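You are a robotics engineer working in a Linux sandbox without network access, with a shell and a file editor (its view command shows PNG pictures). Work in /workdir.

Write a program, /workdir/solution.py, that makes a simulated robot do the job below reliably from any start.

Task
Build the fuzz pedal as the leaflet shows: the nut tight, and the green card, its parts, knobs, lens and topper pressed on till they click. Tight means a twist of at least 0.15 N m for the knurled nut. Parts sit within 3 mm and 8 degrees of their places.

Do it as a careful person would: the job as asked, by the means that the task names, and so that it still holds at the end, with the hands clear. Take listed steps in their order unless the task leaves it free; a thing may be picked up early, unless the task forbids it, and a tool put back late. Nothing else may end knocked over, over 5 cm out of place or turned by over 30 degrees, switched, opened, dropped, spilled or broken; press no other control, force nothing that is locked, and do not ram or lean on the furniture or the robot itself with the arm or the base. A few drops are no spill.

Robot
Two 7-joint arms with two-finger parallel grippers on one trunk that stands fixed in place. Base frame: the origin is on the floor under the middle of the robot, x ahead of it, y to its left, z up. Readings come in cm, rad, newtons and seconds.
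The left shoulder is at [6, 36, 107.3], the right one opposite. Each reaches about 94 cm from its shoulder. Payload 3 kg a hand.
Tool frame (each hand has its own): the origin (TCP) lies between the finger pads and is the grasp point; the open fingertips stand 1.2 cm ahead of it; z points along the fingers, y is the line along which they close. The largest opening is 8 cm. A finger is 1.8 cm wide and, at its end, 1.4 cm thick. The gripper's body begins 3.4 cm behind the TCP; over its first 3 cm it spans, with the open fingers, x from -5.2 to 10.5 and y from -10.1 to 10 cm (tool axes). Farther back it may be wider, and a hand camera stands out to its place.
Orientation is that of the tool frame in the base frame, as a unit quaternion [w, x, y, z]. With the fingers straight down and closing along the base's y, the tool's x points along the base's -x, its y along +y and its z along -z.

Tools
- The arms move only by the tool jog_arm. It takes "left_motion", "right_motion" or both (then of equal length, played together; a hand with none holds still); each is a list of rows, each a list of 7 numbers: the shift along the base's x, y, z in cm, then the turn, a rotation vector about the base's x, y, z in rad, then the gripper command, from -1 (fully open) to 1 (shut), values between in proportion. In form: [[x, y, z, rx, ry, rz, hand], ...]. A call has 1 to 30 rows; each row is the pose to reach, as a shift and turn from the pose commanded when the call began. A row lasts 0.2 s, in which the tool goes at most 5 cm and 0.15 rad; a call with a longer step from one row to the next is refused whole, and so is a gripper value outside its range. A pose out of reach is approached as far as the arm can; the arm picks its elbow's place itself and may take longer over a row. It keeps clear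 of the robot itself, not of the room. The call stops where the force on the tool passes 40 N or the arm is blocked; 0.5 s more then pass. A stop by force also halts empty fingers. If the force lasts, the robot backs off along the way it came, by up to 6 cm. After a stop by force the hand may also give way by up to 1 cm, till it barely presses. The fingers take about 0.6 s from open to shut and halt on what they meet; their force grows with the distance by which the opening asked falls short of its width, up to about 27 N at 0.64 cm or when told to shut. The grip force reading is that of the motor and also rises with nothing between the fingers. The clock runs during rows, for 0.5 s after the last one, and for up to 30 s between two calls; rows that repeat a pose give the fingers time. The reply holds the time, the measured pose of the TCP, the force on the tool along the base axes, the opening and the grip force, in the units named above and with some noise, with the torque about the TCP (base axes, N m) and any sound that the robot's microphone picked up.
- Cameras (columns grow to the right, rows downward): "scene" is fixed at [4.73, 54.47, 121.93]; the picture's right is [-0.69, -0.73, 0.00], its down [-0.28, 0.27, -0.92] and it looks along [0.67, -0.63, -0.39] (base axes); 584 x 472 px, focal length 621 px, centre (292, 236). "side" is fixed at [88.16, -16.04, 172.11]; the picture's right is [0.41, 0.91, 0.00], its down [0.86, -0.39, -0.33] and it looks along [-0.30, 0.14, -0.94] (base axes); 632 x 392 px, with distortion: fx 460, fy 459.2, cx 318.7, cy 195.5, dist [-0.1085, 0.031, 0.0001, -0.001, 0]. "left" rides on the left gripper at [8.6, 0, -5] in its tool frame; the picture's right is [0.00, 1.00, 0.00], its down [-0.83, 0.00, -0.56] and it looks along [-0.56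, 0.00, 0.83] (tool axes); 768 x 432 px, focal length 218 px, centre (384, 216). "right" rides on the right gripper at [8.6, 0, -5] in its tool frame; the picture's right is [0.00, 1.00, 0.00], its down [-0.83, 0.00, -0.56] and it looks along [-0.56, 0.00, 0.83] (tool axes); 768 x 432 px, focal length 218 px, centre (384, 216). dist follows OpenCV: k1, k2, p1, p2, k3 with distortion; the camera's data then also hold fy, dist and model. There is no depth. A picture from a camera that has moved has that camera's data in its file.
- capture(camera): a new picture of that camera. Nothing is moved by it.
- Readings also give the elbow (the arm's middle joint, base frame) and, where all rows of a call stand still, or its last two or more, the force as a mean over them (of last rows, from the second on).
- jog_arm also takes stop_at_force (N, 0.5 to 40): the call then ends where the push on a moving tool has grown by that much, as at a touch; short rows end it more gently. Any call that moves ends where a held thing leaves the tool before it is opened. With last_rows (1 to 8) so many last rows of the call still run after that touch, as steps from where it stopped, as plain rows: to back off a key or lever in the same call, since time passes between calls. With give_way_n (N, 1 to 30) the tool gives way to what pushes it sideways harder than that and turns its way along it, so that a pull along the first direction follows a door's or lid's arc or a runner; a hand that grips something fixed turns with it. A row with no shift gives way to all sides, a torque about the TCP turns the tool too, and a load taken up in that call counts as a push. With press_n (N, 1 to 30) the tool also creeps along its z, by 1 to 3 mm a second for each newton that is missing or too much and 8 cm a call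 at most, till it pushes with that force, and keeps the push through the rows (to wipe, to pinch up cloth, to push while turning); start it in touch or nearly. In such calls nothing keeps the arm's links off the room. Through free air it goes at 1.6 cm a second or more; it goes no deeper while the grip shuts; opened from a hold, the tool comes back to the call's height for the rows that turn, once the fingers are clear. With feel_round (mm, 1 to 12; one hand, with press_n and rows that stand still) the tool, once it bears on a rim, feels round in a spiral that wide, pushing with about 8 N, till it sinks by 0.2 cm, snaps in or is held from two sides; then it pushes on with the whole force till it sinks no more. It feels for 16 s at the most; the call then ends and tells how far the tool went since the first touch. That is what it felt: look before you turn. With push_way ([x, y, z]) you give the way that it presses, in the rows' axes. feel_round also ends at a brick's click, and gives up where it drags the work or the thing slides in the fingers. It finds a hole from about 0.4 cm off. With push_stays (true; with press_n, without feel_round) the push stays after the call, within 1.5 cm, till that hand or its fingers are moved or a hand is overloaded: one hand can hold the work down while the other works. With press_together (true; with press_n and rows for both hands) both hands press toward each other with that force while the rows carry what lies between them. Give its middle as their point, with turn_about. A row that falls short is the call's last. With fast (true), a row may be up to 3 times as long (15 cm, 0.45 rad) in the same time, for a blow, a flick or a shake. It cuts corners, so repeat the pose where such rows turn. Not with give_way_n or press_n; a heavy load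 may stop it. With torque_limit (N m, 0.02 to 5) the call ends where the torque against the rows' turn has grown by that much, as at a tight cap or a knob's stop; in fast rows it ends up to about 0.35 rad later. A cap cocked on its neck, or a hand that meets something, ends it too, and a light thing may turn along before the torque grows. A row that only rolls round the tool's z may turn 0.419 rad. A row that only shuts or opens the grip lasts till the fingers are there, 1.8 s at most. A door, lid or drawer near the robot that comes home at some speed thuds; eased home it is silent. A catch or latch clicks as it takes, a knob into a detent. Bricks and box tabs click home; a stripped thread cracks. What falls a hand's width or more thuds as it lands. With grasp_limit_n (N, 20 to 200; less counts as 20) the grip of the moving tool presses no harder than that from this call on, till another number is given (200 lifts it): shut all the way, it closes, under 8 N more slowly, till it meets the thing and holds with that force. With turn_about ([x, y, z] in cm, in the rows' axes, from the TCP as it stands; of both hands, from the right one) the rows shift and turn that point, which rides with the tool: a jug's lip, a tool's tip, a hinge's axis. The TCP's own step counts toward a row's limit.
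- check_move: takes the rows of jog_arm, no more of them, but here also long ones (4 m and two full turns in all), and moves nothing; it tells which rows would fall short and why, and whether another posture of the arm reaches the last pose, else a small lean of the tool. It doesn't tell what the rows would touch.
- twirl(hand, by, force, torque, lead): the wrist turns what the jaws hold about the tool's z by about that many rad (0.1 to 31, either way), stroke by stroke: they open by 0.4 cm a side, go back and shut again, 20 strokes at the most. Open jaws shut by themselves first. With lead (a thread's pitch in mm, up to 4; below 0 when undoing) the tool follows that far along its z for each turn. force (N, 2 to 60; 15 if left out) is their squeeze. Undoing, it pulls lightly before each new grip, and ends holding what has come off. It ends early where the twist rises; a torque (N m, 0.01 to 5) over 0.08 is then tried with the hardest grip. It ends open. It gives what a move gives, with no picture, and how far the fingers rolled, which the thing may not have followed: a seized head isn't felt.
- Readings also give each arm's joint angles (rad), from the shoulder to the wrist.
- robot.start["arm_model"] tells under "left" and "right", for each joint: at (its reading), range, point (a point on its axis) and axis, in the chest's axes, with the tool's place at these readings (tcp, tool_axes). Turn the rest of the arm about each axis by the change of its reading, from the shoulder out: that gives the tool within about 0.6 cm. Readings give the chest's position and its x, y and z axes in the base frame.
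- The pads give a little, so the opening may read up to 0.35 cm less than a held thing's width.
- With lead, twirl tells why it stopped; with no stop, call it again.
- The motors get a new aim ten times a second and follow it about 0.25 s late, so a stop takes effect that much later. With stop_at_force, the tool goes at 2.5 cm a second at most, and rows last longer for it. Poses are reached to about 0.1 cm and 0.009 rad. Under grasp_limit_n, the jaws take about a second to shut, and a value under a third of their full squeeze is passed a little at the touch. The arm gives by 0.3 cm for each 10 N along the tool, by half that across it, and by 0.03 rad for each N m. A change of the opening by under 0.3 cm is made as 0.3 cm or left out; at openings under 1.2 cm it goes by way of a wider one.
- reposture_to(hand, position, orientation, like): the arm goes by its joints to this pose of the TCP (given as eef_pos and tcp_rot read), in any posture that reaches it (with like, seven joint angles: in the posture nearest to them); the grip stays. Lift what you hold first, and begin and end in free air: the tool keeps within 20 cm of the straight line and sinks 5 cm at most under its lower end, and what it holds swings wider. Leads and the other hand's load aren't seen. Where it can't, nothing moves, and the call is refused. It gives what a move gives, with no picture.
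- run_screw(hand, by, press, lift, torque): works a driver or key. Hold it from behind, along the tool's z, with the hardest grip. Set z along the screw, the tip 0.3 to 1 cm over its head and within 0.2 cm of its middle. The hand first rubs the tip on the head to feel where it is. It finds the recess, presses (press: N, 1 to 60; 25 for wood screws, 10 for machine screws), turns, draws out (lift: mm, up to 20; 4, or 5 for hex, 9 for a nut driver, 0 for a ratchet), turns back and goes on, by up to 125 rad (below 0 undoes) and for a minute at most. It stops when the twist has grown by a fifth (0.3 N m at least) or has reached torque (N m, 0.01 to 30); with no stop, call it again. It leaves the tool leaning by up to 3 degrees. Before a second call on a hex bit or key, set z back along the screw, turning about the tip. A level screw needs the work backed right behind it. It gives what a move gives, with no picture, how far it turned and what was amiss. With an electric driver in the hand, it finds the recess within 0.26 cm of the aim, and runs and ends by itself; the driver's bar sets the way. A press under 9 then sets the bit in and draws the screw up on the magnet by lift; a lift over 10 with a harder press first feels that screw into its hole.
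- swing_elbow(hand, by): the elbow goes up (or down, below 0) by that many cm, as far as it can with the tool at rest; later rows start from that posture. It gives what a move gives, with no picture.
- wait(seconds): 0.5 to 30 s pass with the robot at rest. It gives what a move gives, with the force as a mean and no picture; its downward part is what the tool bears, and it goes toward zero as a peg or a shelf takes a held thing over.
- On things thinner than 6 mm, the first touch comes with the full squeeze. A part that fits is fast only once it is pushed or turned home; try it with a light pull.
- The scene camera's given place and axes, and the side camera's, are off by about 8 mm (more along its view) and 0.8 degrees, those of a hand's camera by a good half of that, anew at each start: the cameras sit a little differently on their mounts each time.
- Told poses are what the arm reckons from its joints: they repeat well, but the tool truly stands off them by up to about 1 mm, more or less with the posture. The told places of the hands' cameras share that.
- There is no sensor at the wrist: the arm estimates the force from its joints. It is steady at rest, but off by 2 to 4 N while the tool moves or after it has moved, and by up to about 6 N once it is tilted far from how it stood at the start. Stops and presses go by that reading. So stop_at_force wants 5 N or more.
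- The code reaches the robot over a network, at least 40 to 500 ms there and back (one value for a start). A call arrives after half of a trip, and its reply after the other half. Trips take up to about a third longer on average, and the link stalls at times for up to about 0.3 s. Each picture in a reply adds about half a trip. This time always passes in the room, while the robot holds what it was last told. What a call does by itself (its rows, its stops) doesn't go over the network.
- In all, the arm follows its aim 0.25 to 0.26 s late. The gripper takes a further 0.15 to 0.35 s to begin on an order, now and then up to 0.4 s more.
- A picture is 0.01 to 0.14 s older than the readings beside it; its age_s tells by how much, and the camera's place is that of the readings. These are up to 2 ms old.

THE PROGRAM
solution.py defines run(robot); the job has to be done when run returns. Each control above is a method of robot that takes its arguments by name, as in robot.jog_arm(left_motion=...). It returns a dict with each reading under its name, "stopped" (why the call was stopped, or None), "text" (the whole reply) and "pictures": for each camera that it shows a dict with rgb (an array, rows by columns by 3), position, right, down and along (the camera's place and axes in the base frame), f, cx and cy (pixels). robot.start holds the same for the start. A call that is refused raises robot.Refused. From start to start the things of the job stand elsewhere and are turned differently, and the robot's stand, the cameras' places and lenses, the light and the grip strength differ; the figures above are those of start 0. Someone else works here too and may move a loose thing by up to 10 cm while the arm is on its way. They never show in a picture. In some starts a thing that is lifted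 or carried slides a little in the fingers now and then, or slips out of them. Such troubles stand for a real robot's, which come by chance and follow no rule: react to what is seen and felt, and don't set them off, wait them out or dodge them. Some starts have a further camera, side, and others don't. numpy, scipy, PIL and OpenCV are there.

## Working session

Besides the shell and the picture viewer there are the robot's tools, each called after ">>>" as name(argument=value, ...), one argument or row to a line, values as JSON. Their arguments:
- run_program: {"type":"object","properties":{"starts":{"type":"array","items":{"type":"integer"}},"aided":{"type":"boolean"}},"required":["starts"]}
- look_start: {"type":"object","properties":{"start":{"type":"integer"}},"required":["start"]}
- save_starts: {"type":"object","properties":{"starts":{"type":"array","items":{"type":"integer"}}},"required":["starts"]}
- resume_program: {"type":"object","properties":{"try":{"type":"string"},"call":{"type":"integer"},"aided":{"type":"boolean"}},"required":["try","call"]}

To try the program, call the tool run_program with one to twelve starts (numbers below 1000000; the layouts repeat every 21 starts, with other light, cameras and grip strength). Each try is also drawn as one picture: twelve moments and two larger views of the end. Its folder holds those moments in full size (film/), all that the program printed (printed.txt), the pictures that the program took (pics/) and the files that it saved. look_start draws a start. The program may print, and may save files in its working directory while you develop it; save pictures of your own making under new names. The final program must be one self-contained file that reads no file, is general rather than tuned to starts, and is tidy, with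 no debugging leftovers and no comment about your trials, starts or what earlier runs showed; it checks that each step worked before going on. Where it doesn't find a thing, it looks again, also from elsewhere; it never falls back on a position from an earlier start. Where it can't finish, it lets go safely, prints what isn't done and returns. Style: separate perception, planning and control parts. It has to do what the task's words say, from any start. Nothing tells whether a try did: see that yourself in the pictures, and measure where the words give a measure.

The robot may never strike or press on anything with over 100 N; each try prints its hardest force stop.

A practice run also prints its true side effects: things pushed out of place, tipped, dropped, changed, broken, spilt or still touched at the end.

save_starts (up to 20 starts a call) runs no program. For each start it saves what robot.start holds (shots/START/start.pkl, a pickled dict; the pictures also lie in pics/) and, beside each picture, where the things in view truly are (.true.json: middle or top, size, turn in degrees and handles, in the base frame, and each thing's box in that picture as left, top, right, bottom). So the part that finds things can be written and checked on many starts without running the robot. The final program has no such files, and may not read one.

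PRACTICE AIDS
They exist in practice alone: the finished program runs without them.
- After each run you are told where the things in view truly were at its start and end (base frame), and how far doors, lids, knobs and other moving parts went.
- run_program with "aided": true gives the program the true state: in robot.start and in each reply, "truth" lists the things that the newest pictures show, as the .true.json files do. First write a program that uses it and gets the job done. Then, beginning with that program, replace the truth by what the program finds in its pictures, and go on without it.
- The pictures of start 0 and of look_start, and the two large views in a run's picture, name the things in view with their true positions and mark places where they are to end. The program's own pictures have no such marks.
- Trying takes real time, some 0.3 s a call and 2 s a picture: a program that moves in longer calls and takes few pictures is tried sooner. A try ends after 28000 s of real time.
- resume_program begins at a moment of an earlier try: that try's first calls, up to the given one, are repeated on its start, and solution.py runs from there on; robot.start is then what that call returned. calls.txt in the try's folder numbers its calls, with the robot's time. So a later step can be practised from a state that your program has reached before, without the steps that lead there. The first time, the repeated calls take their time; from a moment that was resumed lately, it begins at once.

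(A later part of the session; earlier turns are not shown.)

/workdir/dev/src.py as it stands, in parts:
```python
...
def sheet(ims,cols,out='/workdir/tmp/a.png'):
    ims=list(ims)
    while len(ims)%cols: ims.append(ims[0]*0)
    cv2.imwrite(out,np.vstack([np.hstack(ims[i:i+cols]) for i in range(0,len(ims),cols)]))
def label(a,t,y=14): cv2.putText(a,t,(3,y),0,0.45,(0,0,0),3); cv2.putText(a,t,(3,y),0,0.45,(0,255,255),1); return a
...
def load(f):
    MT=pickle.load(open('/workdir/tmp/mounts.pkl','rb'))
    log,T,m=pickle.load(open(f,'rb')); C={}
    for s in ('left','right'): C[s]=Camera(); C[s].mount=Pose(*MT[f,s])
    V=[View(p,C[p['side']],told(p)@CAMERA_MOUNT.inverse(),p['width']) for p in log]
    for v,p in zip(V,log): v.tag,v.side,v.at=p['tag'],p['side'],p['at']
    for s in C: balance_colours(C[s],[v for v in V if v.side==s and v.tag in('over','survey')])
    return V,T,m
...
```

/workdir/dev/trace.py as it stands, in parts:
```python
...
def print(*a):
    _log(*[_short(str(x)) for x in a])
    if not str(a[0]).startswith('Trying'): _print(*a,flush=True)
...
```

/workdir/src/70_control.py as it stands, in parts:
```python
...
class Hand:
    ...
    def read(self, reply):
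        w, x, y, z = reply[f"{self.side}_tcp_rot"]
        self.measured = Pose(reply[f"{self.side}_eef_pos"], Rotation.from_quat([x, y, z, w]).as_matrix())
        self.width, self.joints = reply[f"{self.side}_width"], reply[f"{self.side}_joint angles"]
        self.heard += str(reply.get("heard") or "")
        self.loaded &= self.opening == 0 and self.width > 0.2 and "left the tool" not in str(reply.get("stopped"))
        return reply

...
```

```bash
cd /workdir && cat src/50_bench.py src/45_match.py
```

```text
def top_view(views, image_of, points):
    """The weighted mean, over the views that see them, of some picture's values at points; and the weight."""
    total, weight = np.zeros((2, *points.shape[:-1]), np.float32)
    for view in views:
        uv = view.project(points)
        trust = pick_pixels(view.clear, uv) * (15 / np.linalg.norm(points - view.eye.pos, axis=-1)) ** 3
        total += trust * pick_pixels(image_of(view), uv)
        weight += trust
    return total / (weight + 1e-3), weight


def ring_cue(views, points, kind):
    """How well the edges at each point, at the height of a standing tube's top, form that top's rings."""
    samples = kind.shape.samples
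    samples = samples[(samples[:, 2] > kind.half - 0.01) & (samples[:, 12] == 0)][::2]
    total, weight = np.zeros((2, *points.shape[:-1]), np.float32)
    for view in views:
        trust = view.sees(points) * (15 / np.linalg.norm(points - view.eye.pos, axis=-1)) ** 3
        near = trust > 0.2
        for sample in samples:
            uv, n = view.edge_normals(points[near] + sample[:3] * [1, 1, 0], sample[3:6])
            total[near] += trust[near] * (pick_pixels(view.soft_edges, uv) * doubled(n)).sum(1)
        weight += trust * near * len(samples)
    return total / (weight + 0.1)


def peaks(values, floor, apart):
    """Rows and columns of the local maxima above a floor, the highest first."""
    size = 2 * apart + 1
    found = np.argwhere((values >= cv2.dilate(values, np.ones((size, size), np.uint8))) & (values > floor))
    kept = []
    for cell in found[np.argsort(-values[tuple(found.T)])]:
        if all(np.abs(cell - other).max() > apart for other in kept):
            kept.append(cell)
    return kept


def find_mat(views):
    """The blue mat's pose and how well it matched, from views taken high above the bench."""
    step, best = 0.5, (-np.inf, None)
    ticks = np.arange(-60, 60, step)
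    plane = np.stack(np.broadcast_arrays(ticks[:, None], ticks[None, :], 0.0), -1)
    for yaw in range(-20, 21, 4):
        points = Pose([60, 0, MAT_Z], spin(yaw))(plane)
        blue, weight = top_view(views, lambda view: view.tint("blue"), points)
        votes = (blue - 0.35) * (weight > 0.005)
        inner, outer = (cv2.boxFilter(votes, -1, tuple(int(n) | 1 for n in size[::-1] / step), normalize=False,
                                      borderType=cv2.BORDER_CONSTANT) for size in (MAT_SIZE, MAT_SIZE + 4))
        score = (inner - 2 * (outer - inner)) * step ** 2 / MAT_SIZE.prod()
        if score.max() > best[0]:
            best = score.max(), Pose(points[np.unravel_index(score.argmax(), score.shape)], spin(yaw))
    return fit(MAT, best[1], views, (1, 1, 0, 0, 0, 3), (8, 6, 4, 3))[0], best[0]


class Bench:
    """What is known to stand where."""

    def __init__(self, mat):
        self.mat = self.pedal = mat
        self.loose, self.fitted = [], []
        self.phantoms = []  # faint sightings that the fingers found to be nothing

    def solids(self, but=None):
        """Shape and pose of everything known."""
        return ([(MAT, self.mat), (NEST, self.pedal)] + [(t.kind.shape, self.pedal @ t.pose) for t in self.fitted]
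                + [(t.kind.shape, t.pose) for t in self.loose if t is not but])

    def large_solids(self, kind):
        """What a part of this kind may stand on or hide behind."""
        return ([(MAT, self.mat), (NEST, self.pedal)] + [(t.kind.shape, self.pedal @ t.pose) for t in self.fitted]
                + [(t.kind.shape, t.pose) for t in self.loose if t.kind.large and t.kind is not kind])

    def relief(self, solids, centre, reach, cell=0.05):
        relief = Relief(centre, reach, cell)
        for shape, pose in solids:
            relief.add(shape, pose)
        return relief

    def missing(self, kind):
        return kind.count - sum(thing.kind is kind for thing in self.loose + self.fitted)

    def nearest(self, kind):
        """Of the loose parts of a kind, the one nearest to the pedal; one that was seen clearly goes first."""
        return min((thing for thing in self.loose if thing.kind is kind), default=None,
                   key=lambda thing: np.linalg.norm(thing.pose.pos - self.pedal.pos) - 40 * min(thing.score, SURE))

    def at_pedal(self, point):
        return np.all(np.abs(self.pedal.local(point)[:2]) < NEST_SIZE / 2 + 0.4)

    def locate_pedal(self, views, play=0.3):
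        """Measures the pedal anew by whatever of it is built; with several views, also seeks it further off."""
        shape = Shape().joined(NEST, Pose())
        for thing in self.fitted:
            shape.joined(thing.kind.shape, thing.pose, edges=thing.kind.large)
        blockers = [(t.kind.shape, t.pose) for t in self.loose if np.linalg.norm(t.pose.pos - self.pedal.pos) < 15]

        def measured(start):
            return fit(shape, start, views, (play, play, 0.03, 0.1, 0.1, 5 * play), (5, 4, 3, 2, 2), blockers=blockers)

        pose, met = measured(self.pedal)
        if len(views) > 1:
            shifts = grid(2.5, 0.1)
            scores = sum(edge_scores(shape, pose, shifts, view, view.soft_edges) * view.scale(pose.pos)
                         for view in views)
            other, other_met = measured(pose.shifted(shifts[scores.argmax()]))
            if other_met > max(met + 0.05, 0.5):
                pose, met = other, other_met
        if met > 0.3:
            self.pedal = Pose([*pose.pos[:2], MAT_Z], spin(pose.yaw))
            self.mat = Pose(self.pedal.pos, self.mat.rot)

    def nearest_views(self, point, views):
        views = [view for view in views if view.sees(np.array([[*point[:2], MAT_Z + 0.5]]))[0]]
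        return sorted(views, key=lambda view: np.linalg.norm(view.eye.pos - point))[:4]

    def match(self, kind, near, views, radius=0.7, turns=None):
        """Looks for a part round a point."""
        views = self.nearest_views(near, views)
        if not views:
            return Thing(kind, Pose(near), -1.0)
        solids = self.large_solids(kind)
        offset, flat, leaning = self.mat.local(near)[:2], turns or resting_turns(kind), []
        if turns is None and np.all(np.abs(offset) < MAT_SIZE / 2 + kind.radius + radius / 2):
            for axis in np.flatnonzero(np.abs(offset) > MAT_SIZE / 2 - 0.3 - radius):
                leaning += leaning_turns(kind, flat, self.mat.rot[:, axis] * np.sign(offset[axis]))
        ground = self.relief(solids, near, kind.radius + radius + 1)
        return match_part(kind, flat, leaning, near, radius, views, ground, solids)

    def match_large(self, kind, near, yaw, views, radius):
        """Looks for the card or the cover round a point: level, and where that fits badly, at any attitude."""
        turns = [spin(yaw + half + more) for half in (0, 180) for more in range(-12, 13, 3)]
        found = [self.match(kind, near, views, radius, turns)]
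        if found[0].score < CLEAR:
            found += match_tumbled(kind, near, self.nearest_views(near, views), self.large_solids(kind))
        return max(found, key=lambda thing: thing.score)

    def recognise(self, thing, views, seat):
        """The part as the views show it near its last known pose, or on its seat; what does not show is kept."""
        kind, solids = thing.kind, self.large_solids(thing.kind)
        starts = [(thing.pose, (0.15, 0.15, 0.02, 0, 0, 5))]
        if np.linalg.norm(self.pedal.local(thing.pose.pos)[:2] - seat.place) < 0.8:
            rot = levelled(kind, thing.pose.rot)
            starts = [(Pose(self.pedal(seat.pose(height).pos), rot), (0.1, 0.1, 0.1, 2, 2, 5))
                      for height in (seat.rest, seat.entry, seat.home or seat.rest)]
        if kind.large and thing.pose.tilt > 2:
            starts.append((thing.pose, (0.3, 0.3, 0.3, 3, 3, 3)))
        poses = [fit(kind.shape, pose, views, play, blockers=solids)[0] for pose, play in starts]
        found = [Thing(kind, pose, score_pose(kind, pose, views, solids) + 0.03 + 0.15 * thing.sank) for pose in poses]
        if kind.large:
            found.append(self.match_large(kind, thing.pose.pos, thing.pose.yaw, views, 0.8))
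        else:
            found += [self.match(kind, thing.pose.pos, views, radius) for radius in {0.8, max(0.8, kind.radius - 0.7)}]
        best = max(found, key=lambda seen: seen.score)
        pose = Pose(best.pose.pos, kind.twin(best.pose.rot, thing.pose.rot))
        return Thing(kind, READERS[kind.name](pose, views) if kind.name in READERS else pose, best.score)

    def search_area(self):
        """Points over the part of the bench where the kit may lie, each a little above what it would lie on."""
        step = 0.2
        plane = self.mat(np.stack(np.broadcast_arrays(np.arange(-13.0, DESK_X, step)[:, None],
                                                      np.arange(-44, 48, step)[None, :], 0.0), -1))
        plane[..., 2] = self.relief(self.large_solids(None), self.mat.pos, np.array([30, 55]), step).at(plane)
        return plane

    def find_large(self, kind, views):
        """The card or the cover, found as the largest patch of its colour."""
        points = self.search_area()
        points[..., 2] = MAT_Z + max(1.0, kind.size[2])
        patch = top_view(views, lambda view: view.tint(kind.tint), points)[0] > 0.6
        patch &= self.mat.local(points)[..., 0] < LEAFLET_X[1]
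        patch = cv2.morphologyEx(patch.astype(np.uint8), cv2.MORPH_CLOSE, np.ones((5, 5), np.uint8))
        _, labels, stats, _ = cv2.connectedComponentsWithStats(patch)
        found = [Thing(kind, self.mat, -1.0)]
        for index in np.argsort(-stats[1:, cv2.CC_STAT_AREA])[:2] + 1:
            if stats[index, cv2.CC_STAT_AREA] > 300:
                middle, sides, angle = cv2.minAreaRect(points[labels == index][:, :2].astype(np.float32))
                yaw = angle + 90 * (sides[1] > sides[0])
                found.append(self.match_large(kind, np.array([*middle, MAT_Z]), yaw, views, 1.4))
        return max(found, key=lambda thing: thing.score)

    def sightings(self, kinds, views, far):
        """Every likely part of these kinds in the views, the likeliest first; far adds the desk beside the leaflet."""
        points = self.search_area() + 0.7 * Z
        speckle, weight = top_view(views, lambda view: view.speckle, points)
        x, y, z = np.moveaxis(self.mat.local(points), -1, 0)
        bare = blur(z, 3) < z.min() + 0.05
        free = (weight > 0.1) & ((x < LEAFLET_X[1]) | far & bare & ((y < LEAFLET_Y[0]) | (y > LEAFLET_Y[1])))
        for pose, size in [(t.pose, t.kind.size) for t in self.loose]:
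            free &= (np.abs(pose.local(points)) > size / 2 + 0.2)[..., :2 if pose.tilt < 45 else 3].any(-1)
        found = []
        for kind in kinds:
            tint = top_view(views, lambda view: view.tint("navy" if "navy" in kind.probes else kind.tint), points)[0]
            spread = 1.5 * min(kind.size[:2].prod() ** 0.5, 2.6)
            cues = [0.3 * (blur(tint, spread) - blur(tint, 2.2 * spread)), blur(speckle * ramp(tint, 0.1, 0.5), spread)]
            if kind.round and kind.either_way_up:
                cues.append(0.3 * ring_cue(views, points + (kind.size[2] - 0.7) * Z, kind))
            places = []
            for cue in cues:
                for cell in peaks(cue * free, 0.02, 4)[:2 * kind.count + 6]:
                    if all(np.linalg.norm(points[tuple(cell)] - other) > 0.45 for other in places):
                        places.append(points[tuple(cell)])
            found += [self.match(kind, place, views, 0.8 if kind.radius < 2 else 1.4) for place in places]
        for thing in found:  # the edges of the pedal, and of the things behind the mat, can look like anything
            thing.score -= 0.12 * (self.at_pedal(thing.pose.pos) or self.mat.local(thing.pose.pos)[0] > LEAFLET_X[1])
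        return sorted(found, key=lambda thing: -thing.score)

    def take_stock(self, views, kinds, least=0.15, rejected=(), far=False):
        """Adds the parts of these kinds that the views show and that are not yet accounted for."""
        kinds = [kind for kind in kinds if self.missing(kind) > 0]
        for kind in kinds:
            if kind.large:
                thing = self.find_large(kind, views)
                if thing.score > least:
                    self.loose.append(thing)
        small = [kind for kind in kinds if not kind.large]
        for thing in self.sightings(small, views, far) if small else ():
            taken = [t.pose.pos for t in [*self.loose, *self.phantoms, *rejected]]
            taken += [self.pedal(t.pose.pos) for t in self.fitted]
            if thing.score > least and self.missing(thing.kind) > 0 and all(
                    np.linalg.norm(thing.pose.pos - other) > 0.85 for other in taken):
                self.loose.append(thing)
CLEAR, SURE, LIKELY, FAINT = 0.5, 0.3, 0.18, 0.05  # how well a model matches the pictures


class Thing:
    """A part as it was last seen."""

    def __init__(self, kind, pose, score=0.0):
        self.kind, self.pose, self.score = kind, pose, score
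        self.views, self.failures, self.sank, self.clicked = [], [], False, False
        self.least = LIKELY  # the score that it needs to count as seen

    def agrees_with(self, other):
        return (np.linalg.norm(self.pose.pos - other.pose.pos) < 0.3
                and degrees_apart(self.kind.twin(self.pose.rot, other.pose.rot), other.pose.rot) < 12)


def resting_turns(kind):
    """The ways a small part may lie on a level top."""
    def around(rot, span):
        return [spin(yaw) @ rot for yaw in range(0, span, 15)]

    if not kind.round:
        rolls = 180 if kind.blank or kind.either_way_up else 360
        lying = [rot for roll in range(0, rolls, 90) for rot in around(spin(roll, X), 360 if kind.keyed else 180)]
        return lying + [rot for end in (90, -90)[:1 + kind.keyed] for rot in around(spin(end, Y), rolls)]
    turns = around(np.eye(3), 360) if kind.keyed else [np.eye(3)]
    if not kind.either_way_up:
        turns.append(spin(180, X))
    if kind.size[2] > 0.4 * kind.size[0]:
        turns += [rot for roll in ((0, 90, 180, 270) if kind.keyed else (0,))
                  for rot in around(spin(90, Y) @ spin(roll), 180 if kind.either_way_up else 360)]
    return turns


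def levelled(kind, rot):
    """The turn into which a part falls from this one when it is let go on a level top; a large one is laid upright."""
    now = rot[:, 2 if kind.round or kind.large else np.abs(rot[2]).argmax()]
    if kind.large:
        then = Z
    elif kind.round and abs(now[2]) < np.cos(np.arctan2(kind.size[0], kind.size[2])):
        then = unit(now * [1, 1, 0])
    else:
        then = Z * np.sign(now[2])
    return turn(unit(np.cross(now, then) + 1e-12) * np.radians(angle_between(now, then))) @ rot


def settle(kind, rot, places, ground):
    """The height of a turned part's middle at each place, and whether a step would prop it up there."""
    skin = kind.skin @ rot.T
    skin = skin[skin[:, 2] < skin[:, 2].min() + 1.3]
    skin = skin[np.argsort(skin[:, 2])][::1 + len(skin) // 150]
    inset = skin[:, :2] * (1 - 0.17 / np.maximum(np.linalg.norm(skin[:, :2], axis=1, keepdims=True), 0.17))
    under = ground.at(places[:, None, :2] + inset)
    heights = (under - skin[:, 2]).max(1)
    above = heights[:, None] + skin[:, 2]
    touching = above - under < 0.25
    step = np.where(touching, under, 0).max(1) - np.where(touching, under, np.inf).min(1)
    beside = (ground.at(places[:, None, :2] + 1.15 * skin[:, :2]) > above).any(1)
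    return heights, (step > 0.25) | (beside & (above[:, 0] - under[:, 0] < 0.1))


def likeness(kind, turns, middles, views, blockers=(), soft=False):
    """Scores poses of a part by the edges and colours in some views; middles holds a row of positions for each turn."""
    turns = np.array(turns)
    anchors = middles[:, middles.shape[1] // 2][:, None]
    sums = {}

    def turned(vectors):
        return vectors @ turns.transpose(0, 2, 1)

    def in_sight(view, points):
        flat = points.reshape(-1, 3)
        hidden = ~view.sees(flat)
        if not kind.plain:
            own = [Pose(anchor[0], rot) for anchor, rot in zip(anchors, turns)]
            hidden |= np.concatenate([kind.shape.hides(pose.local(view.eye.pos), pose.local(row))
                                      for pose, row in zip(own, points)])
        for shape, pose in blockers:
            hidden |= shape.hides(pose.local(view.eye.pos), pose.local(flat), -0.12)
        return ~hidden.reshape(points.shape[:2])

    def gather(name, image, uv, weights, moves, directions=None):
        used = np.arange(len(turns))[:, None], np.argsort(-weights, axis=1)[:, :max(1, (weights > 0).sum(1).max())]
        values = pick_pixels(image, uv[used].astype(np.float32)[:, None] + moves[:, :, None])
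        weights, weight = weights[used][..., None].astype(np.float32), weights.sum(1, keepdims=True)
        if directions is None:
            total = (values @ weights)[..., 0]
        else:  # edges that run only one way, as along a line, count for less
            directions = directions[used].astype(np.float32)
            values = values[..., 0] * directions[:, None, :, 0] + values[..., 1] * directions[:, None, :, 1]
            centred = directions - (directions * weights).sum(1, keepdims=True) / (weight[..., None] + 1e-6)
            total = (values @ weights)[..., 0] - 0.6 * np.linalg.norm(values @ (centred * weights), axis=2)
        old = sums.get(name, (0, 0))
        sums[name] = old[0] + total, old[1] + weight

    def mean(name, prior, doubt):
        total, weight = sums.get(name, (0, 0))
        return (total + prior * doubt) / (weight + doubt)

    samples = kind.shape.samples
    points, tangents, first, second = (turned(samples[:, i:i + 3]) for i in (0, 3, 6, 9))
    points = points + anchors
    painted_on = (samples[:, 6:9] == samples[:, 9:12]).all(1)
    stands_out = kind.tint not in ("light", "blue", "black") and kind.plain
    for view in views:
        scale = view.scale(anchors[0, 0])
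        trust = min(scale, 20) / 20
        moves = (view.project(middles) - view.project(anchors)).astype(np.float32)
        toward = unit(view.eye.pos - points)
        a, b = (first * toward).sum(2), (second * toward).sum(2)
        outline = (a > 0) != (b > 0)
        inner = ramp(np.minimum(a, b), 0.1, 0.4) * np.where(painted_on, 1, 0.5) * (samples[:, 12] == 0)
        uv, n = view.edge_normals(points, tangents)
        length = np.linalg.norm(view.project(points + 0.01 * tangents) - uv, axis=2) / (0.01 * scale)
        weights = trust * in_sight(view, points) * np.minimum(length, 1)
        field = view.soft_edges if soft else view.edges
        gather("edges", field, uv, weights * np.where(outline, 1, inner), moves, doubled(n))
        if stands_out:
            outward = n * np.sign(((uv - view.project(anchors)) * n).sum(2, keepdims=True))
            gather("beyond", view.tint(kind.tint), uv + 2.5 * outward, weights * outline, moves)
        for tint, probes in kind.probes.items():
            spots = turned(probes[:, :3]) + anchors
            facing = ramp((turned(probes[:, 3:]) * unit(view.eye.pos - spots)).sum(2), 0.15, 0.5)
            gather(tint, view.tint(tint), view.project(spots), trust * facing * in_sight(view, spots), moves)
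    marks = sum(0.25 * (mean(tint, 0.4, 0.5) - 0.4) for tint in kind.probes if tint != kind.tint)
    colour = mean(kind.tint, 0.0, 0.5)
    return mean("edges", 0.0, 6.0) * (0.4 + 0.6 * colour) + 0.4 * (colour - 1) - 0.4 * mean("beyond", 0.0, 1.0) + marks


def score_pose(kind, pose, views, blockers=()):
    return float(likeness(kind, [pose.rot], pose.pos[None, None], views, blockers)[0, 0])


def leaning_turns(kind, flat, downhill):
    """The ways a part may lean on a step: with a face on the step's edge, or with an edge of its own on the table."""
    along, turns = np.cross(Z, downhill), []
    for rot in flat:
        own = max((np.cross(Z, way) for way in (*rot.T, *-rot.T) if abs(way[2]) < 0.1), key=lambda hinge: hinge @ along)
        hinges = [along] + [own] * int(own @ along < 0.98 and not (kind.round and abs(rot[2, 2]) > 0.9))
        turns += [spin(degrees, hinge) @ rot for hinge in hinges for degrees in (18, 33, 48)]
    return turns


def match_part(kind, flat, leaning, near, radius, views, ground, blockers):
    """The pose near a point in which a part best explains the views: in one of the flat turns, or leaning."""
    places, found = np.asarray(near) * [1, 1, 0] + grid(radius, max(0.14, radius / 7)), []
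    for turns, leans in ((flat, False), (leaning, True)):
        starts = []
        for batch in (turns[first:first + 60] for first in range(0, len(turns), 60)):
            heights, propped = map(np.array, zip(*(settle(kind, rot, places, ground) for rot in batch)))
            middles = places + heights[..., None] * Z
            scores = likeness(kind, batch, middles, views, blockers, soft=True) - (leans & ~propped)
            starts += [(row.max(), Pose(spots[row.argmax()], rot)) for row, spots, rot in zip(scores, middles, batch)]
        starts.sort(key=lambda start: -start[0])
        play = (0.2, 0.2, 0.15, 10, 10, 10) if leans else (0.2, 0.2, 0.04, 0, 0, 10)
        reaches = (2, 2) if kind.radius < 2 else (5, 4, 3, 2, 2)
        for pose in (pose for score, pose in starts[:5] if score > starts[0][0] - 0.25):
            if kind.radius < 2:
                pose = best_nearby(kind, pose, views, blockers)
            pose, _ = fit(kind.shape, pose, views, play, reaches, blockers=blockers)
            found.append(Thing(kind, pose, score_pose(kind, pose, views, blockers) - 0.04 * leans))
    return max(found, key=lambda thing: thing.score)


def best_nearby(kind, pose, views, blockers):
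    turns, places = [spin(by) @ pose.rot for by in (0, -5, 5)], pose.pos + grid(0.15, 0.07)
    scores = likeness(kind, turns, np.tile(places, (len(turns), 1, 1)), views, blockers)
    turned, place = np.unravel_index(scores.argmax(), scores.shape)
    return Pose(places[place], turns[turned])


def colour_patch(kind, near, view):
    """Pixels on the border of a large part's colour round a point, and each pixel's distance from that patch."""
    tidying, size = (cv2.MORPH_OPEN, 9) if kind.plain else (cv2.MORPH_CLOSE, 5)
    coloured = cv2.morphologyEx(view.tint(kind.tint) & view.clear & 128, tidying, np.ones((size, size), np.uint8))
    pieces = [piece[:, 0] for piece in cv2.findContours(coloured, cv2.RETR_EXTERNAL, cv2.CHAIN_APPROX_NONE)[0]]
    spots = [view.on_level(piece, MAT_Z + 2)[:, :2] - near[:2] for piece in pieces]
    pieces = [piece for piece, spot in zip(pieces, spots)
              if np.ptp(spot, axis=0).max() > 4 and (np.abs(spot.mean(0)) < [8, 13]).all()]
    if not pieces:
        return None
    border = max(pieces, key=len)
    distance = cv2.distanceTransform(cv2.fillConvexPoly(view.clear.copy(), cv2.convexHull(border), 0), cv2.DIST_L2, 5)
    return view, border[::1 + len(border) // 80].astype(float), distance


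def cover_patches(kind, patches, start):
    """Moves a large part till it covers the patches and little else. A start holds x, y, z, yaw, pitch and roll."""
    rim = np.vstack([lifted(rim_points(kind.outline, 3.0)[0], z) for z in (-kind.half, kind.half)])

    def posed(values):
        return Pose(values[:3], Rotation.from_euler("ZYX", values[3:], degrees=True).as_matrix())

    def gaps(values):
        pose, parts = posed(values), [(values - start)[4:] * [0.5, 1.5]]
        for view, border, distance in patches:
            hull = cv2.convexHull(view.project(pose(kind.shape.corners[0])).astype(np.float32))[:, 0]
            normals = unit((np.roll(hull, -1, 0) - hull)[:, ::-1] * [1, -1] + 1e-9)
            parts += [np.maximum(((border[:, None] - hull) * normals).sum(2).max(1), 0),
                      (1.0 if kind.plain else 0.3) * pick_pixels(distance, view.project(pose(rim)))]
        return np.concatenate(parts)

    def slopes(values):
        return np.column_stack([(gaps(values + step) - gaps(values - step)) / (2 * step.max())
                                for step in np.diag(steps)])

    steps = [0.1, 0.1, 0.1, 1, 1, 1]
    return posed(least_squares(gaps, start, slopes, loss="soft_l1", f_scale=2, x_scale=steps, max_nfev=25).x)


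def match_tumbled(kind, near, views, blockers):
    """Poses at any attitude in which a large part may lie round a point."""
    patches = [patch for view in views if (patch := colour_patch(kind, near, view))]
    if len(patches) < 2:
        return []
    spots = [view.on_level(border, MAT_Z + 2.5) for view, border, _ in patches]
    spread = sum(np.cov(spot[:, :2].T) for spot in spots)
    middle, yaw = np.median([spot.mean(0) for spot in spots], axis=0), heading(np.linalg.eigh(spread)[1][:, 1])
    body, play = Shape(0.4).prism(kind.outline, -kind.half, kind.half), (0.7, 0.7, 0.7, 8, 8, 8)
    starts = [cover_patches(kind, patches, np.array([*middle, yaw, 0, roll])) for roll in range(0, 180, 15)]
    bodies = [fit(body, start, views, play, (12, 9, 6, 4, 3, 2), blockers=blockers) for start in starts]
    fits = [fit(kind.shape, pose @ Pose(rot=flip), views, play, (5, 3, 2, 2), blockers=blockers)
            for pose, _ in sorted(bodies, key=lambda result: -result[1])[:4]
            for flip in (np.eye(3), spin(180, X), spin(180, Y), spin(180))]
    return [Thing(kind, pose, max(score_pose(kind, pose, views, blockers), met - 0.35) - 0.04 - 0.1 * (pose.tilt > 125))
            for pose, met in fits]


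FLIP = Pose(rot=spin(180, X))


def best_face(pose, views, spots):
    """The view that best shows a part's top or underside, how squarely, and the pose in which that face is the top."""
    faces = [(unit(view.eye.pos - pose.pos) @ end.rot[:, 2] * view.sees(end(spots)).all(), end, view)
             for end in (pose, pose @ FLIP) for view in views]
    return max(faces, key=lambda face: face[0])


def read_print(pose, views):
    """A battery's pose, set right by the face that is best in view: its top alone is printed on."""
    spots = grid(0.8, 0.08) + [-0.4, 0, KINDS["battery"].half]
    facing, end, view = best_face(pose, views, spots)
    if facing < 0.4:
        return pose
    return end if pick_pixels(view.speckle, view.project(end(spots))).mean() > 0.11 else end @ FLIP


def read_pointer(pose, views):
    """A knob's pose, set right by the end that is best in view: its top has a white line, its underside a dark bore."""
    spokes = np.stack([circle(d, sides=72) for d in np.linspace(0.7, 1.4, 6)], 1)
    facing, end, view = best_face(pose, views, lifted(circle(1.6), POINTER_Z))

    def brightness(spots):
        points = np.concatenate([spots, np.full((*spots.shape[:-1], 1), POINTER_Z)], -1)
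        return pick_pixels(view.image, view.project(end(points))).min(-1)

    rays = brightness(spokes).mean(1)
    lines = rays - np.maximum(np.roll(rays, 9), np.roll(rays, -9))
    if facing < 0.4 or lines.max() < 0.1:
        return end @ FLIP if facing >= 0.4 and brightness(circle(0.2)).mean() < 0.7 * np.median(rays) else pose
    end = end @ Pose(rot=spin(5 * lines.argmax()))
    middle, along, across = end.pos, np.linspace(0.27, 0.75, 16), np.linspace(-0.4, 0.4, 41)
    for _ in range(3):
        strips = brightness(np.stack(np.meshgrid(along, across, indexing="ij"), -1))
        level = 0.7 * np.percentile(strips, 25, axis=1, keepdims=True) + 0.3 * strips.max(1, keepdims=True)
        weights = np.maximum(strips - level, 1e-9)
        slope, offset = np.polyfit(along, weights @ across / weights.sum(1), 1)
        end = end @ Pose(offset * Y, turn(np.arctan(slope) * Z))
    return Pose(middle, end.rot)


READERS = {"battery": read_print, "knob": read_pointer}


def still_there(thing, view):
    """Whether a picture shows a part about where it was last seen."""
    pose, met = fit(thing.kind.shape, thing.pose, [view], (0.15, 0.15, 0.05, 3, 3, 5))
    return met > 0.5 or score_pose(thing.kind, pose, [view]) > min(0.05, thing.score - 0.3)
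```

```bash
cd /workdir && cat > tmp/t136.py <<'EOF'
exec(open('/workdir/dev/src.py').read())
import json
run='039_start136'
ims=[]
for n in ['318_right','323_right','328_right','337_right','341_right','349_right','353_right','358_left','362_left','376_left','380_left','383_left','386_left','389_left','399_left','402_left','405_left','415_left']:
    p=json.load(open(f'runs/{run}/pics/{n}.json')); 
    print(n,np.round(p['position'],1),np.round(p['along'],2))
for n in ['337_right','341_right','349_right','353_right','358_left','362_left']:
    a=cv2.imread(f'runs/{run}/pics/{n}.png')[::-1,::-1].copy(); a=cv2.resize(a,None,fx=.85,fy=.85); ims.append(label(a,n))
sheet(ims,2)
EOF
python3 tmp/t136.py; ls runs/039_start136/pics | grep png | sed -n '58,72p' | tr '\n' ' '
```

```text
318_right [ 66.2 -15.9  87. ] [ 0.49 -0.01 -0.87]
323_right [ 68.4 -24.7  86.7] [-0.01  0.56 -0.83]
328_right [63.3 -8.7 86.7] [ 0.56  0.   -0.83]
337_right [ 72.  -10.7  89.5] [ 0.    0.48 -0.88]
341_right [67.8 -6.2 89.5] [ 0.65 -0.38 -0.66]
349_right [59.8 -7.2 86. ] [ 0.49 -0.   -0.87]
353_right [ 64.3 -11.6  86. ] [-0.37  0.66 -0.65]
358_left [65.8 -0.2 85.8] [-0.38 -0.66 -0.65]
362_left [53.7 -8.8 85.3] [ 0.57  0.07 -0.82]
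376_left [77.2 16.6 86.9] [-0.    0.48 -0.87]
380_left [74.8 22.9 86.9] [ 0.38 -0.66 -0.65]
383_left [84.2 22.5 86.9] [-0.42 -0.24 -0.87]
386_left [90.4  3.2 88.3] [-0.16  0.   -0.99]
389_left [90.4  3.2 88.3] [-0.16  0.   -0.99]
399_left [89.6  3.3 88.2] [-0.16 -0.01 -0.99]
402_left [89.6  3.3 88.2] [-0.16 -0.01 -0.99]
405_left [89.6  3.4 88.2] [-0.16 -0.01 -0.99]
415_left [89.4  2.4 88.4] [-0.15 -0.   -0.99]
306_right.png 318_right.png 323_right.png 328_right.png 337_right.png 341_right.png 349_right.png 353_right.png 358_left.png 362_left.png 376_left.png 380_left.png 383_left.png 386_left.png 389_left.png 
```

View /workdir/tmp/a.png

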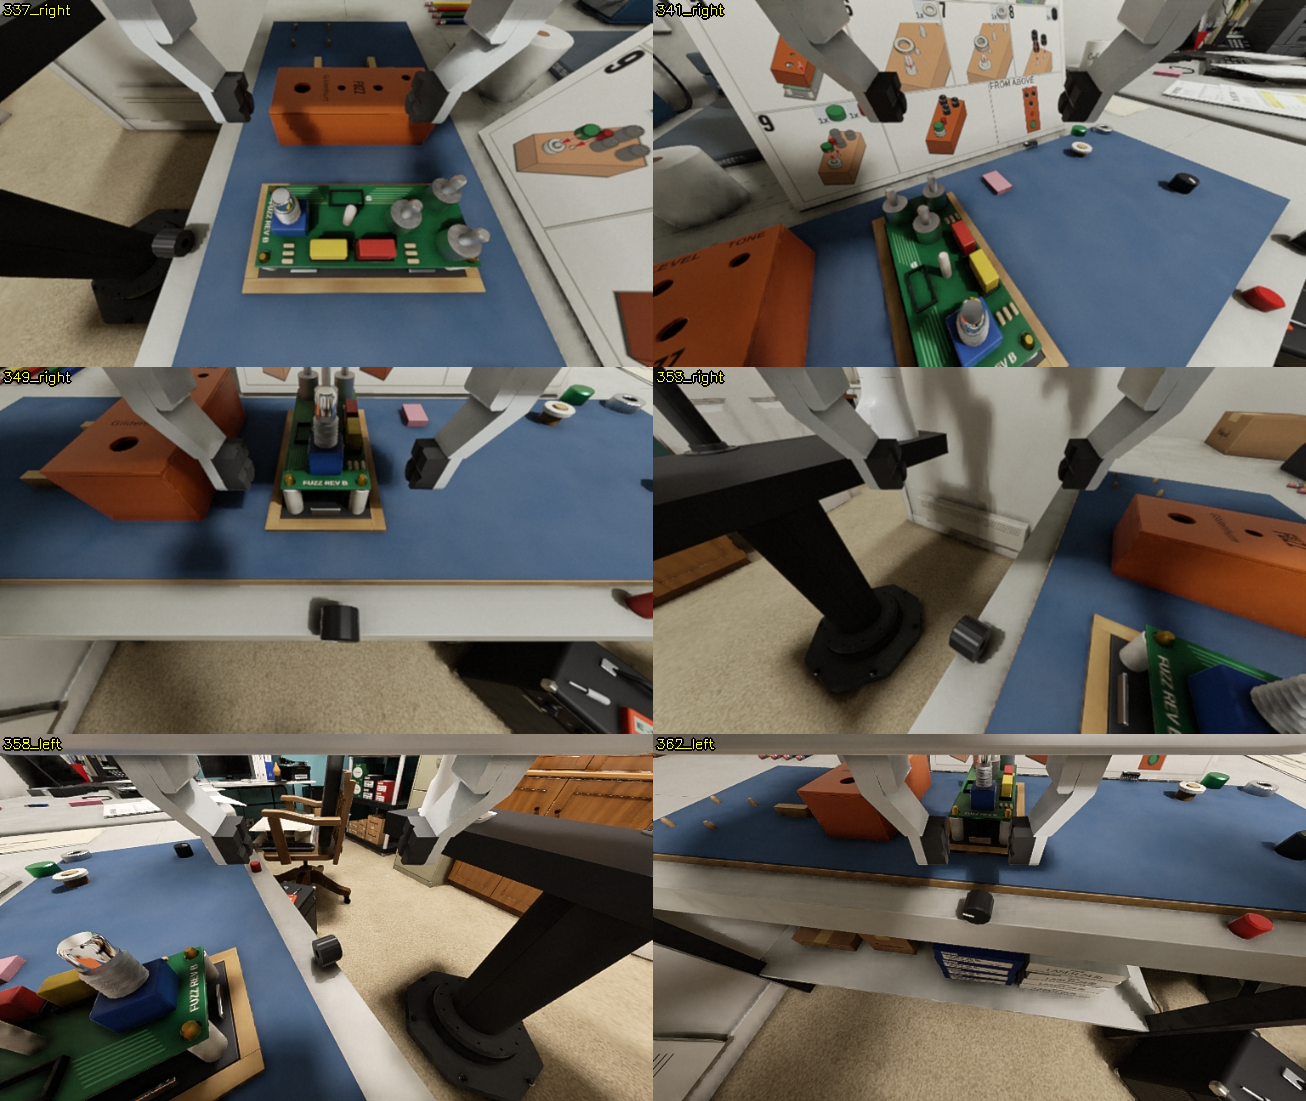

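>>> save_starts(
  starts=[136],
)

```text
shots/136: start.pkl, pics/000_scene.true.json, pics/000_right.true.json, pics/000_left.true.json, pics/000_side.true.json
```

```bash
cd /workdir; cat src/30_kit.py | sed -n '60,242p'
```

```text
        flips = [np.eye(3)] + [spin(180, X)] * int(self.blank or self.either_way_up or rolled)
        spins = [0] if self.keyed and not rolled else range(0, 360, 5 if self.round else 180)
        return max((rot @ flip @ spin(angle) for flip in flips for angle in spins), key=lambda r: np.sum(r * like))

    def solid(self, edges="top sides foot"):
        self.shape.prism(self.outline, -self.half, self.half, edges)
        return self

    def bored(self, diameter, ends=(-1, 1)):
        for end in ends:
            self.shape.mark(circle(diameter, sides=12), end * self.half, end * Z)
        return self

    def paint(self, tint, points, normals):
        """Spots whose colour is known."""
        rows = np.column_stack([points, np.broadcast_to(normals, np.shape(points))])
        self.probes[tint] = np.vstack([self.probes.get(tint, rows[:0]), rows])
        return self

    def paint_ends(self, outline, tint=None):
        for end in (-1, 1):
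            self.paint(tint or self.tint, lifted(outline, end * self.half), end * Z)
        return self

    def painted(self, share=0.5):
        """Gives the part its colour all round: on the walls, and on a ring on each end."""
        following = np.roll(self.outline, -1, 0)
        for a, b in list(zip(self.outline, following))[::2 if self.round else 1]:
            spots = np.linspace(a, b, 3 if self.round else 4)[1:-1]
            self.paint(self.tint, np.vstack([lifted(spots, z * self.half) for z in (-0.4, 0.4)]),
                       unit(np.append((b - a)[::-1] * [1, -1], 0)))
        ring = self.outline[1::2] if self.round else rim_points(self.outline, self.size[1])[0]
        return self.paint_ends(share * ring)


POINTER_Z = 0.82


def make_knob():
    kind = Kind("knob", (1.86, 1.86, 1.47), "black", 3, round_=True, keyed=True).solid().bored(0.62, [-1]).painted(0.72)
    kind.shape.mark(rectangle(0.7, 0.2, 0.5), POINTER_Z)
    return kind.paint("light", [[x, 0, POINTER_Z] for x in (0.35, 0.5, 0.65)], Z)


def make_washer(name, diameter, bore, height):
    kind = Kind(name, (diameter, diameter, height), "light", round_=True, either_way_up=True).solid().bored(bore)
    kind.press = (kind.half * Z, 1.7)
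    return kind.paint_ends(circle(1.9, sides=8))


def make_chip():
    kind = Kind("chip", (1.98, 0.8, 0.82), "black", keyed=True).solid(edges="")
    body = Shape(0.15).prism(rectangle(1.97, 0.65), 0.0, 0.4, "top sides").mark(circle(0.37, 0.73, sides=8), 0.43)
    for side in (-1, 1):
        body.line([0.985 * side, -0.3, 0], [0.985 * side, 0.3, 0], side * X, -Z)
        for x in np.linspace(-0.95, 0.95, 16):  # the edges of the pins
            body.line([x, 0.39 * side, -0.2], [x, 0.39 * side, 0.0], side * Y)
        kind.paint("black", [[x, 0.33 * side, 0.31] for x in (-0.6, 0, 0.6)], side * Y)
        kind.paint("black", [[0.98 * side, y, 0.2] for y in (-0.12, 0.12)], side * X)
    kind.shape.samples = body.samples
    kind.paint("black", [[x, y, 0.4] for x in (-0.75, -0.25, 0.25) for y in (-0.13, 0.13)], Z)
    kind.paint("black", [[x, 0, 0.0] for x in (-0.6, 0, 0.6)], -Z)
    return kind.paint("light", [[0.73, 0, 0.43]], Z)


def make_battery():
    kind = Kind("battery", (4.56, 2.58, 1.7), "blue", keyed=True, blank=True).solid()
    kind.paint_ends(rectangle(1.6, 1.9, -0.3)).paint_ends(rectangle(0.55, 1.6, 1.58), "light")
    kind.paint_ends(rectangle(1.6, 1.9, -0.3), "navy")
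    for side in (-1, 1):
        kind.shape.line([0.9, -1.29, 0.85 * side], [0.9, 1.29, 0.85 * side], side * Z)  # the seam of the white end
        kind.shape.line([0.9, 1.29 * side, -0.85], [0.9, 1.29 * side, 0.85], side * Y)
        kind.paint("blue", [[x, 1.29 * side, 0] for x in (-1.6, -0.6, 0.4)], side * Y)
        kind.paint("light", [[1.6, 1.29 * side, 0]], side * Y)
    return kind


def make_card():
    kind = Kind("card", (12.2, 5.0, 0.16), "green", keyed=True).solid("top")
    kind.shape.mark(kind.outline, -kind.half, -Z)
    shape, face = kind.shape, kind.half
    shape.spacing = 0.2
    for post in POSTS:
        shape.mark(circle(0.59, *post, 10), face).mark(circle(0.59, *post, 10), -face, -Z)
    for pot in POTS:
        shape.prism(circle(1.63, *pot), face, 1.52, "top").prism(circle(0.59, *pot, 12), 1.52, 2.82, "sides")
    for name, socket in SOCKETS.items():
        shape.prism(rectangle(2.3 if name == "chip" else 2.05, 1.09, *socket), face, 0.42, "top")
    shape.prism(circle(0.51, *LAMP, 12), face, 2.62, "sides").prism(rectangle(1.78, 1.78, *SWITCH), face, 1.51, "top")
    shape.prism(circle(1.21, *SWITCH), 1.51, 2.92, "sides").prism(circle(0.87, *SWITCH), 2.92, 3.7, "top")
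    kind.press = (np.array([*LAMP, 0.42]), 2.0)
    kind.handle = Kind("switch", (1.21, 1.21, 1.0), "light", round_=True), Pose([*SWITCH, 2.45])
    kind.paint("green", lifted([(x, 2.2) for x in (-4, -2.8, 1, 2.5)] + [(0.3, -0.5), (-2.3, 0), (3.2, -2.2)], face), Z)
    kind.paint("green", lifted([*POTS, SWITCH, *SOCKETS.values()], -face), -Z)
    return kind.paint("light", lifted(np.array(POTS) + [0, 0.55], 1.52), Z)


def make_cover():
    kind = Kind("cover", (13.0, 5.8, 3.7), "orange", keyed=True).solid().painted(0.85)
    kind.shape.spacing = 0.2
    holes = [(pot, 0.78) for pot in POTS] + [(LAMP, 0.66), (SWITCH, 1.35)]
    for place, diameter in holes:
        kind.shape.mark(circle(diameter, *place, 12), kind.half)
    spots = [place for place, _ in holes]
    return kind.paint("black", lifted(spots, kind.half), Z).paint("black", lifted(spots, kind.half - 0.1), -Z)


KINDS = {kind.name: kind for kind in [
    Kind("spacer", (1.0, 1.0, 1.9), "light", 4, round_=True, either_way_up=True).solid().bored(0.56).painted(0.78),
    make_battery(),
    make_card(),
    Kind("yellow capacitor", (1.78, 0.78, 1.19), "yellow", blank=True).solid().painted(),
    Kind("red capacitor", (1.78, 0.78, 1.19), "red", blank=True).solid().painted(),
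    make_chip(),
    make_cover(),
    make_washer("washer", 2.44, 1.3, 0.29),
    make_washer("nut", 2.6, 1.25, 0.78),
    make_knob(),
    Kind("topper", (2.22, 2.22, 1.02), "green", round_=True).solid().bored(0.95, [-1]).painted(0.7),
    Kind("lens", (1.3, 1.3, 1.04), "red", round_=True).solid().bored(0.55, [-1]).painted(0.7)]}


def make_mat():
    """The mat with the rests that are fixed on it, and with the roll of paper, the bar and the pencils behind it."""
    shape = Shape(1.0).prism(rectangle(*MAT_SIZE), TABLE_Z - MAT_Z, 0, "top")
    shape.prism(rectangle(3.0, 1.8, 6.2, -8.5), 0, 0.6, "").prism(circle(1.8, 5.8, -21.5), 0, 0.9, "")
    for x in (-3.0, 3.0):
        shape.prism(rectangle(0.8, 3.2, x, RAILS[1]), 0, RAILS[2], "")
    for x, y in product((-1.8, -6.6), (25.5, 30.1)):
        shape.prism(circle(0.4, x, y, 8), 0, 0.75, "")
    shape.prism(circle(5.5, 18.3, 17.5), TABLE_Z - MAT_Z, 5.0, "")
    shape.prism(rectangle(6.4, 1.8, 19.0, 26.1), TABLE_Z - MAT_Z, 0.2, "")
    shape.prism(rectangle(18, 9, 24.9, 38.3), TABLE_Z - MAT_Z, -0.2, "")
    return shape


def make_nest():
    """The wooden frame with the pedal's base in it."""
    shape = Shape().prism(rectangle(*NEST_SIZE), 0, PLATE_Z, "top").mark(rectangle(13.06, 5.86), PLATE_Z)
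    for post in POSTS:
        shape.prism(circle(0.47, *post, 12), PLATE_Z, 2.7, "sides")
    for end, side in product((-1, 1), repeat=2):
        shape.prism(rectangle(1.55, 0.2, 2.0 * end, 1.5 * side), PLATE_Z, 0.9, "")
        shape.prism(rectangle(1.8, 0.2, 3.7 * end, 2.6 * side), PLATE_Z, 0.75, "")
        shape.prism(rectangle(0.2, 1.6, 2.68 * end, 0.8 * side), PLATE_Z, 0.9, "")
    return shape


MAT, NEST = make_mat(), make_nest()


class Seat:
    """A place in the pedal. Its heights are those of the part's underside.

    The part meets the pedal at entry, sinks to rest by itself, and, if it has to be made fast, goes on to home.
    Within slack above rest, it has found the way in; feel is how widely (mm) the hand may have to feel for that.
    A part too thin for the fingers to follow it all the way is let go at release.
    """

    def __init__(self, name, place, entry, rest, home=None, slack=None, feel=3, release=None):
        self.kind, self.place, self.feel = KINDS[name], place, feel
        self.entry, self.rest, self.home, self.slack = entry, rest, home, slack or (entry - rest) / 2
        self.release = release or rest

    def pose(self, height):
        return Pose([*self.place, height + self.kind.half])

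    def holds(self, pose):
        """Whether a part at this pose, in the pedal's frame, sits here the right way round."""
        kind, off = self.kind, pose.pos - self.pose(self.rest).pos
        askew = abs(wrap(pose.yaw, 360 if kind.keyed else 180)) * (kind.keyed or not kind.round)
        return (np.linalg.norm(off[:2]) < 0.25 and off[2] < max(0.25, self.slack)
                and kind.uprightness(pose.rot) > 0.99 and askew < 5)


SEATS = ([Seat("spacer", post, 2.75, PLATE_Z, feel=4) for post in POSTS]
         + [Seat("battery", (-0.1, 0), 0.95, PLATE_Z), Seat("card", (0, 0), 2.75, 2.3, CARD_Z)]
         + [Seat(name, socket, 2.7, 2.5, 2.36, feel=2) for name, socket in SOCKETS.items()]
         + [Seat("cover", (0, 0), 2.7, PLATE_Z, slack=0.2),
            Seat("washer", SWITCH, 6.0, COVER_Z, slack=0.6, release=4.3),
            Seat("nut", SWITCH, 6.0, 4.9, 4.3, slack=0.15)]
         + [Seat("knob", pot, 5.1, 4.3, 4.1) for pot in POTS]
         + [Seat("topper", SWITCH, 6.0, 5.5, 5.3), Seat("lens", LAMP, 4.9, 4.1, COVER_Z)])
```

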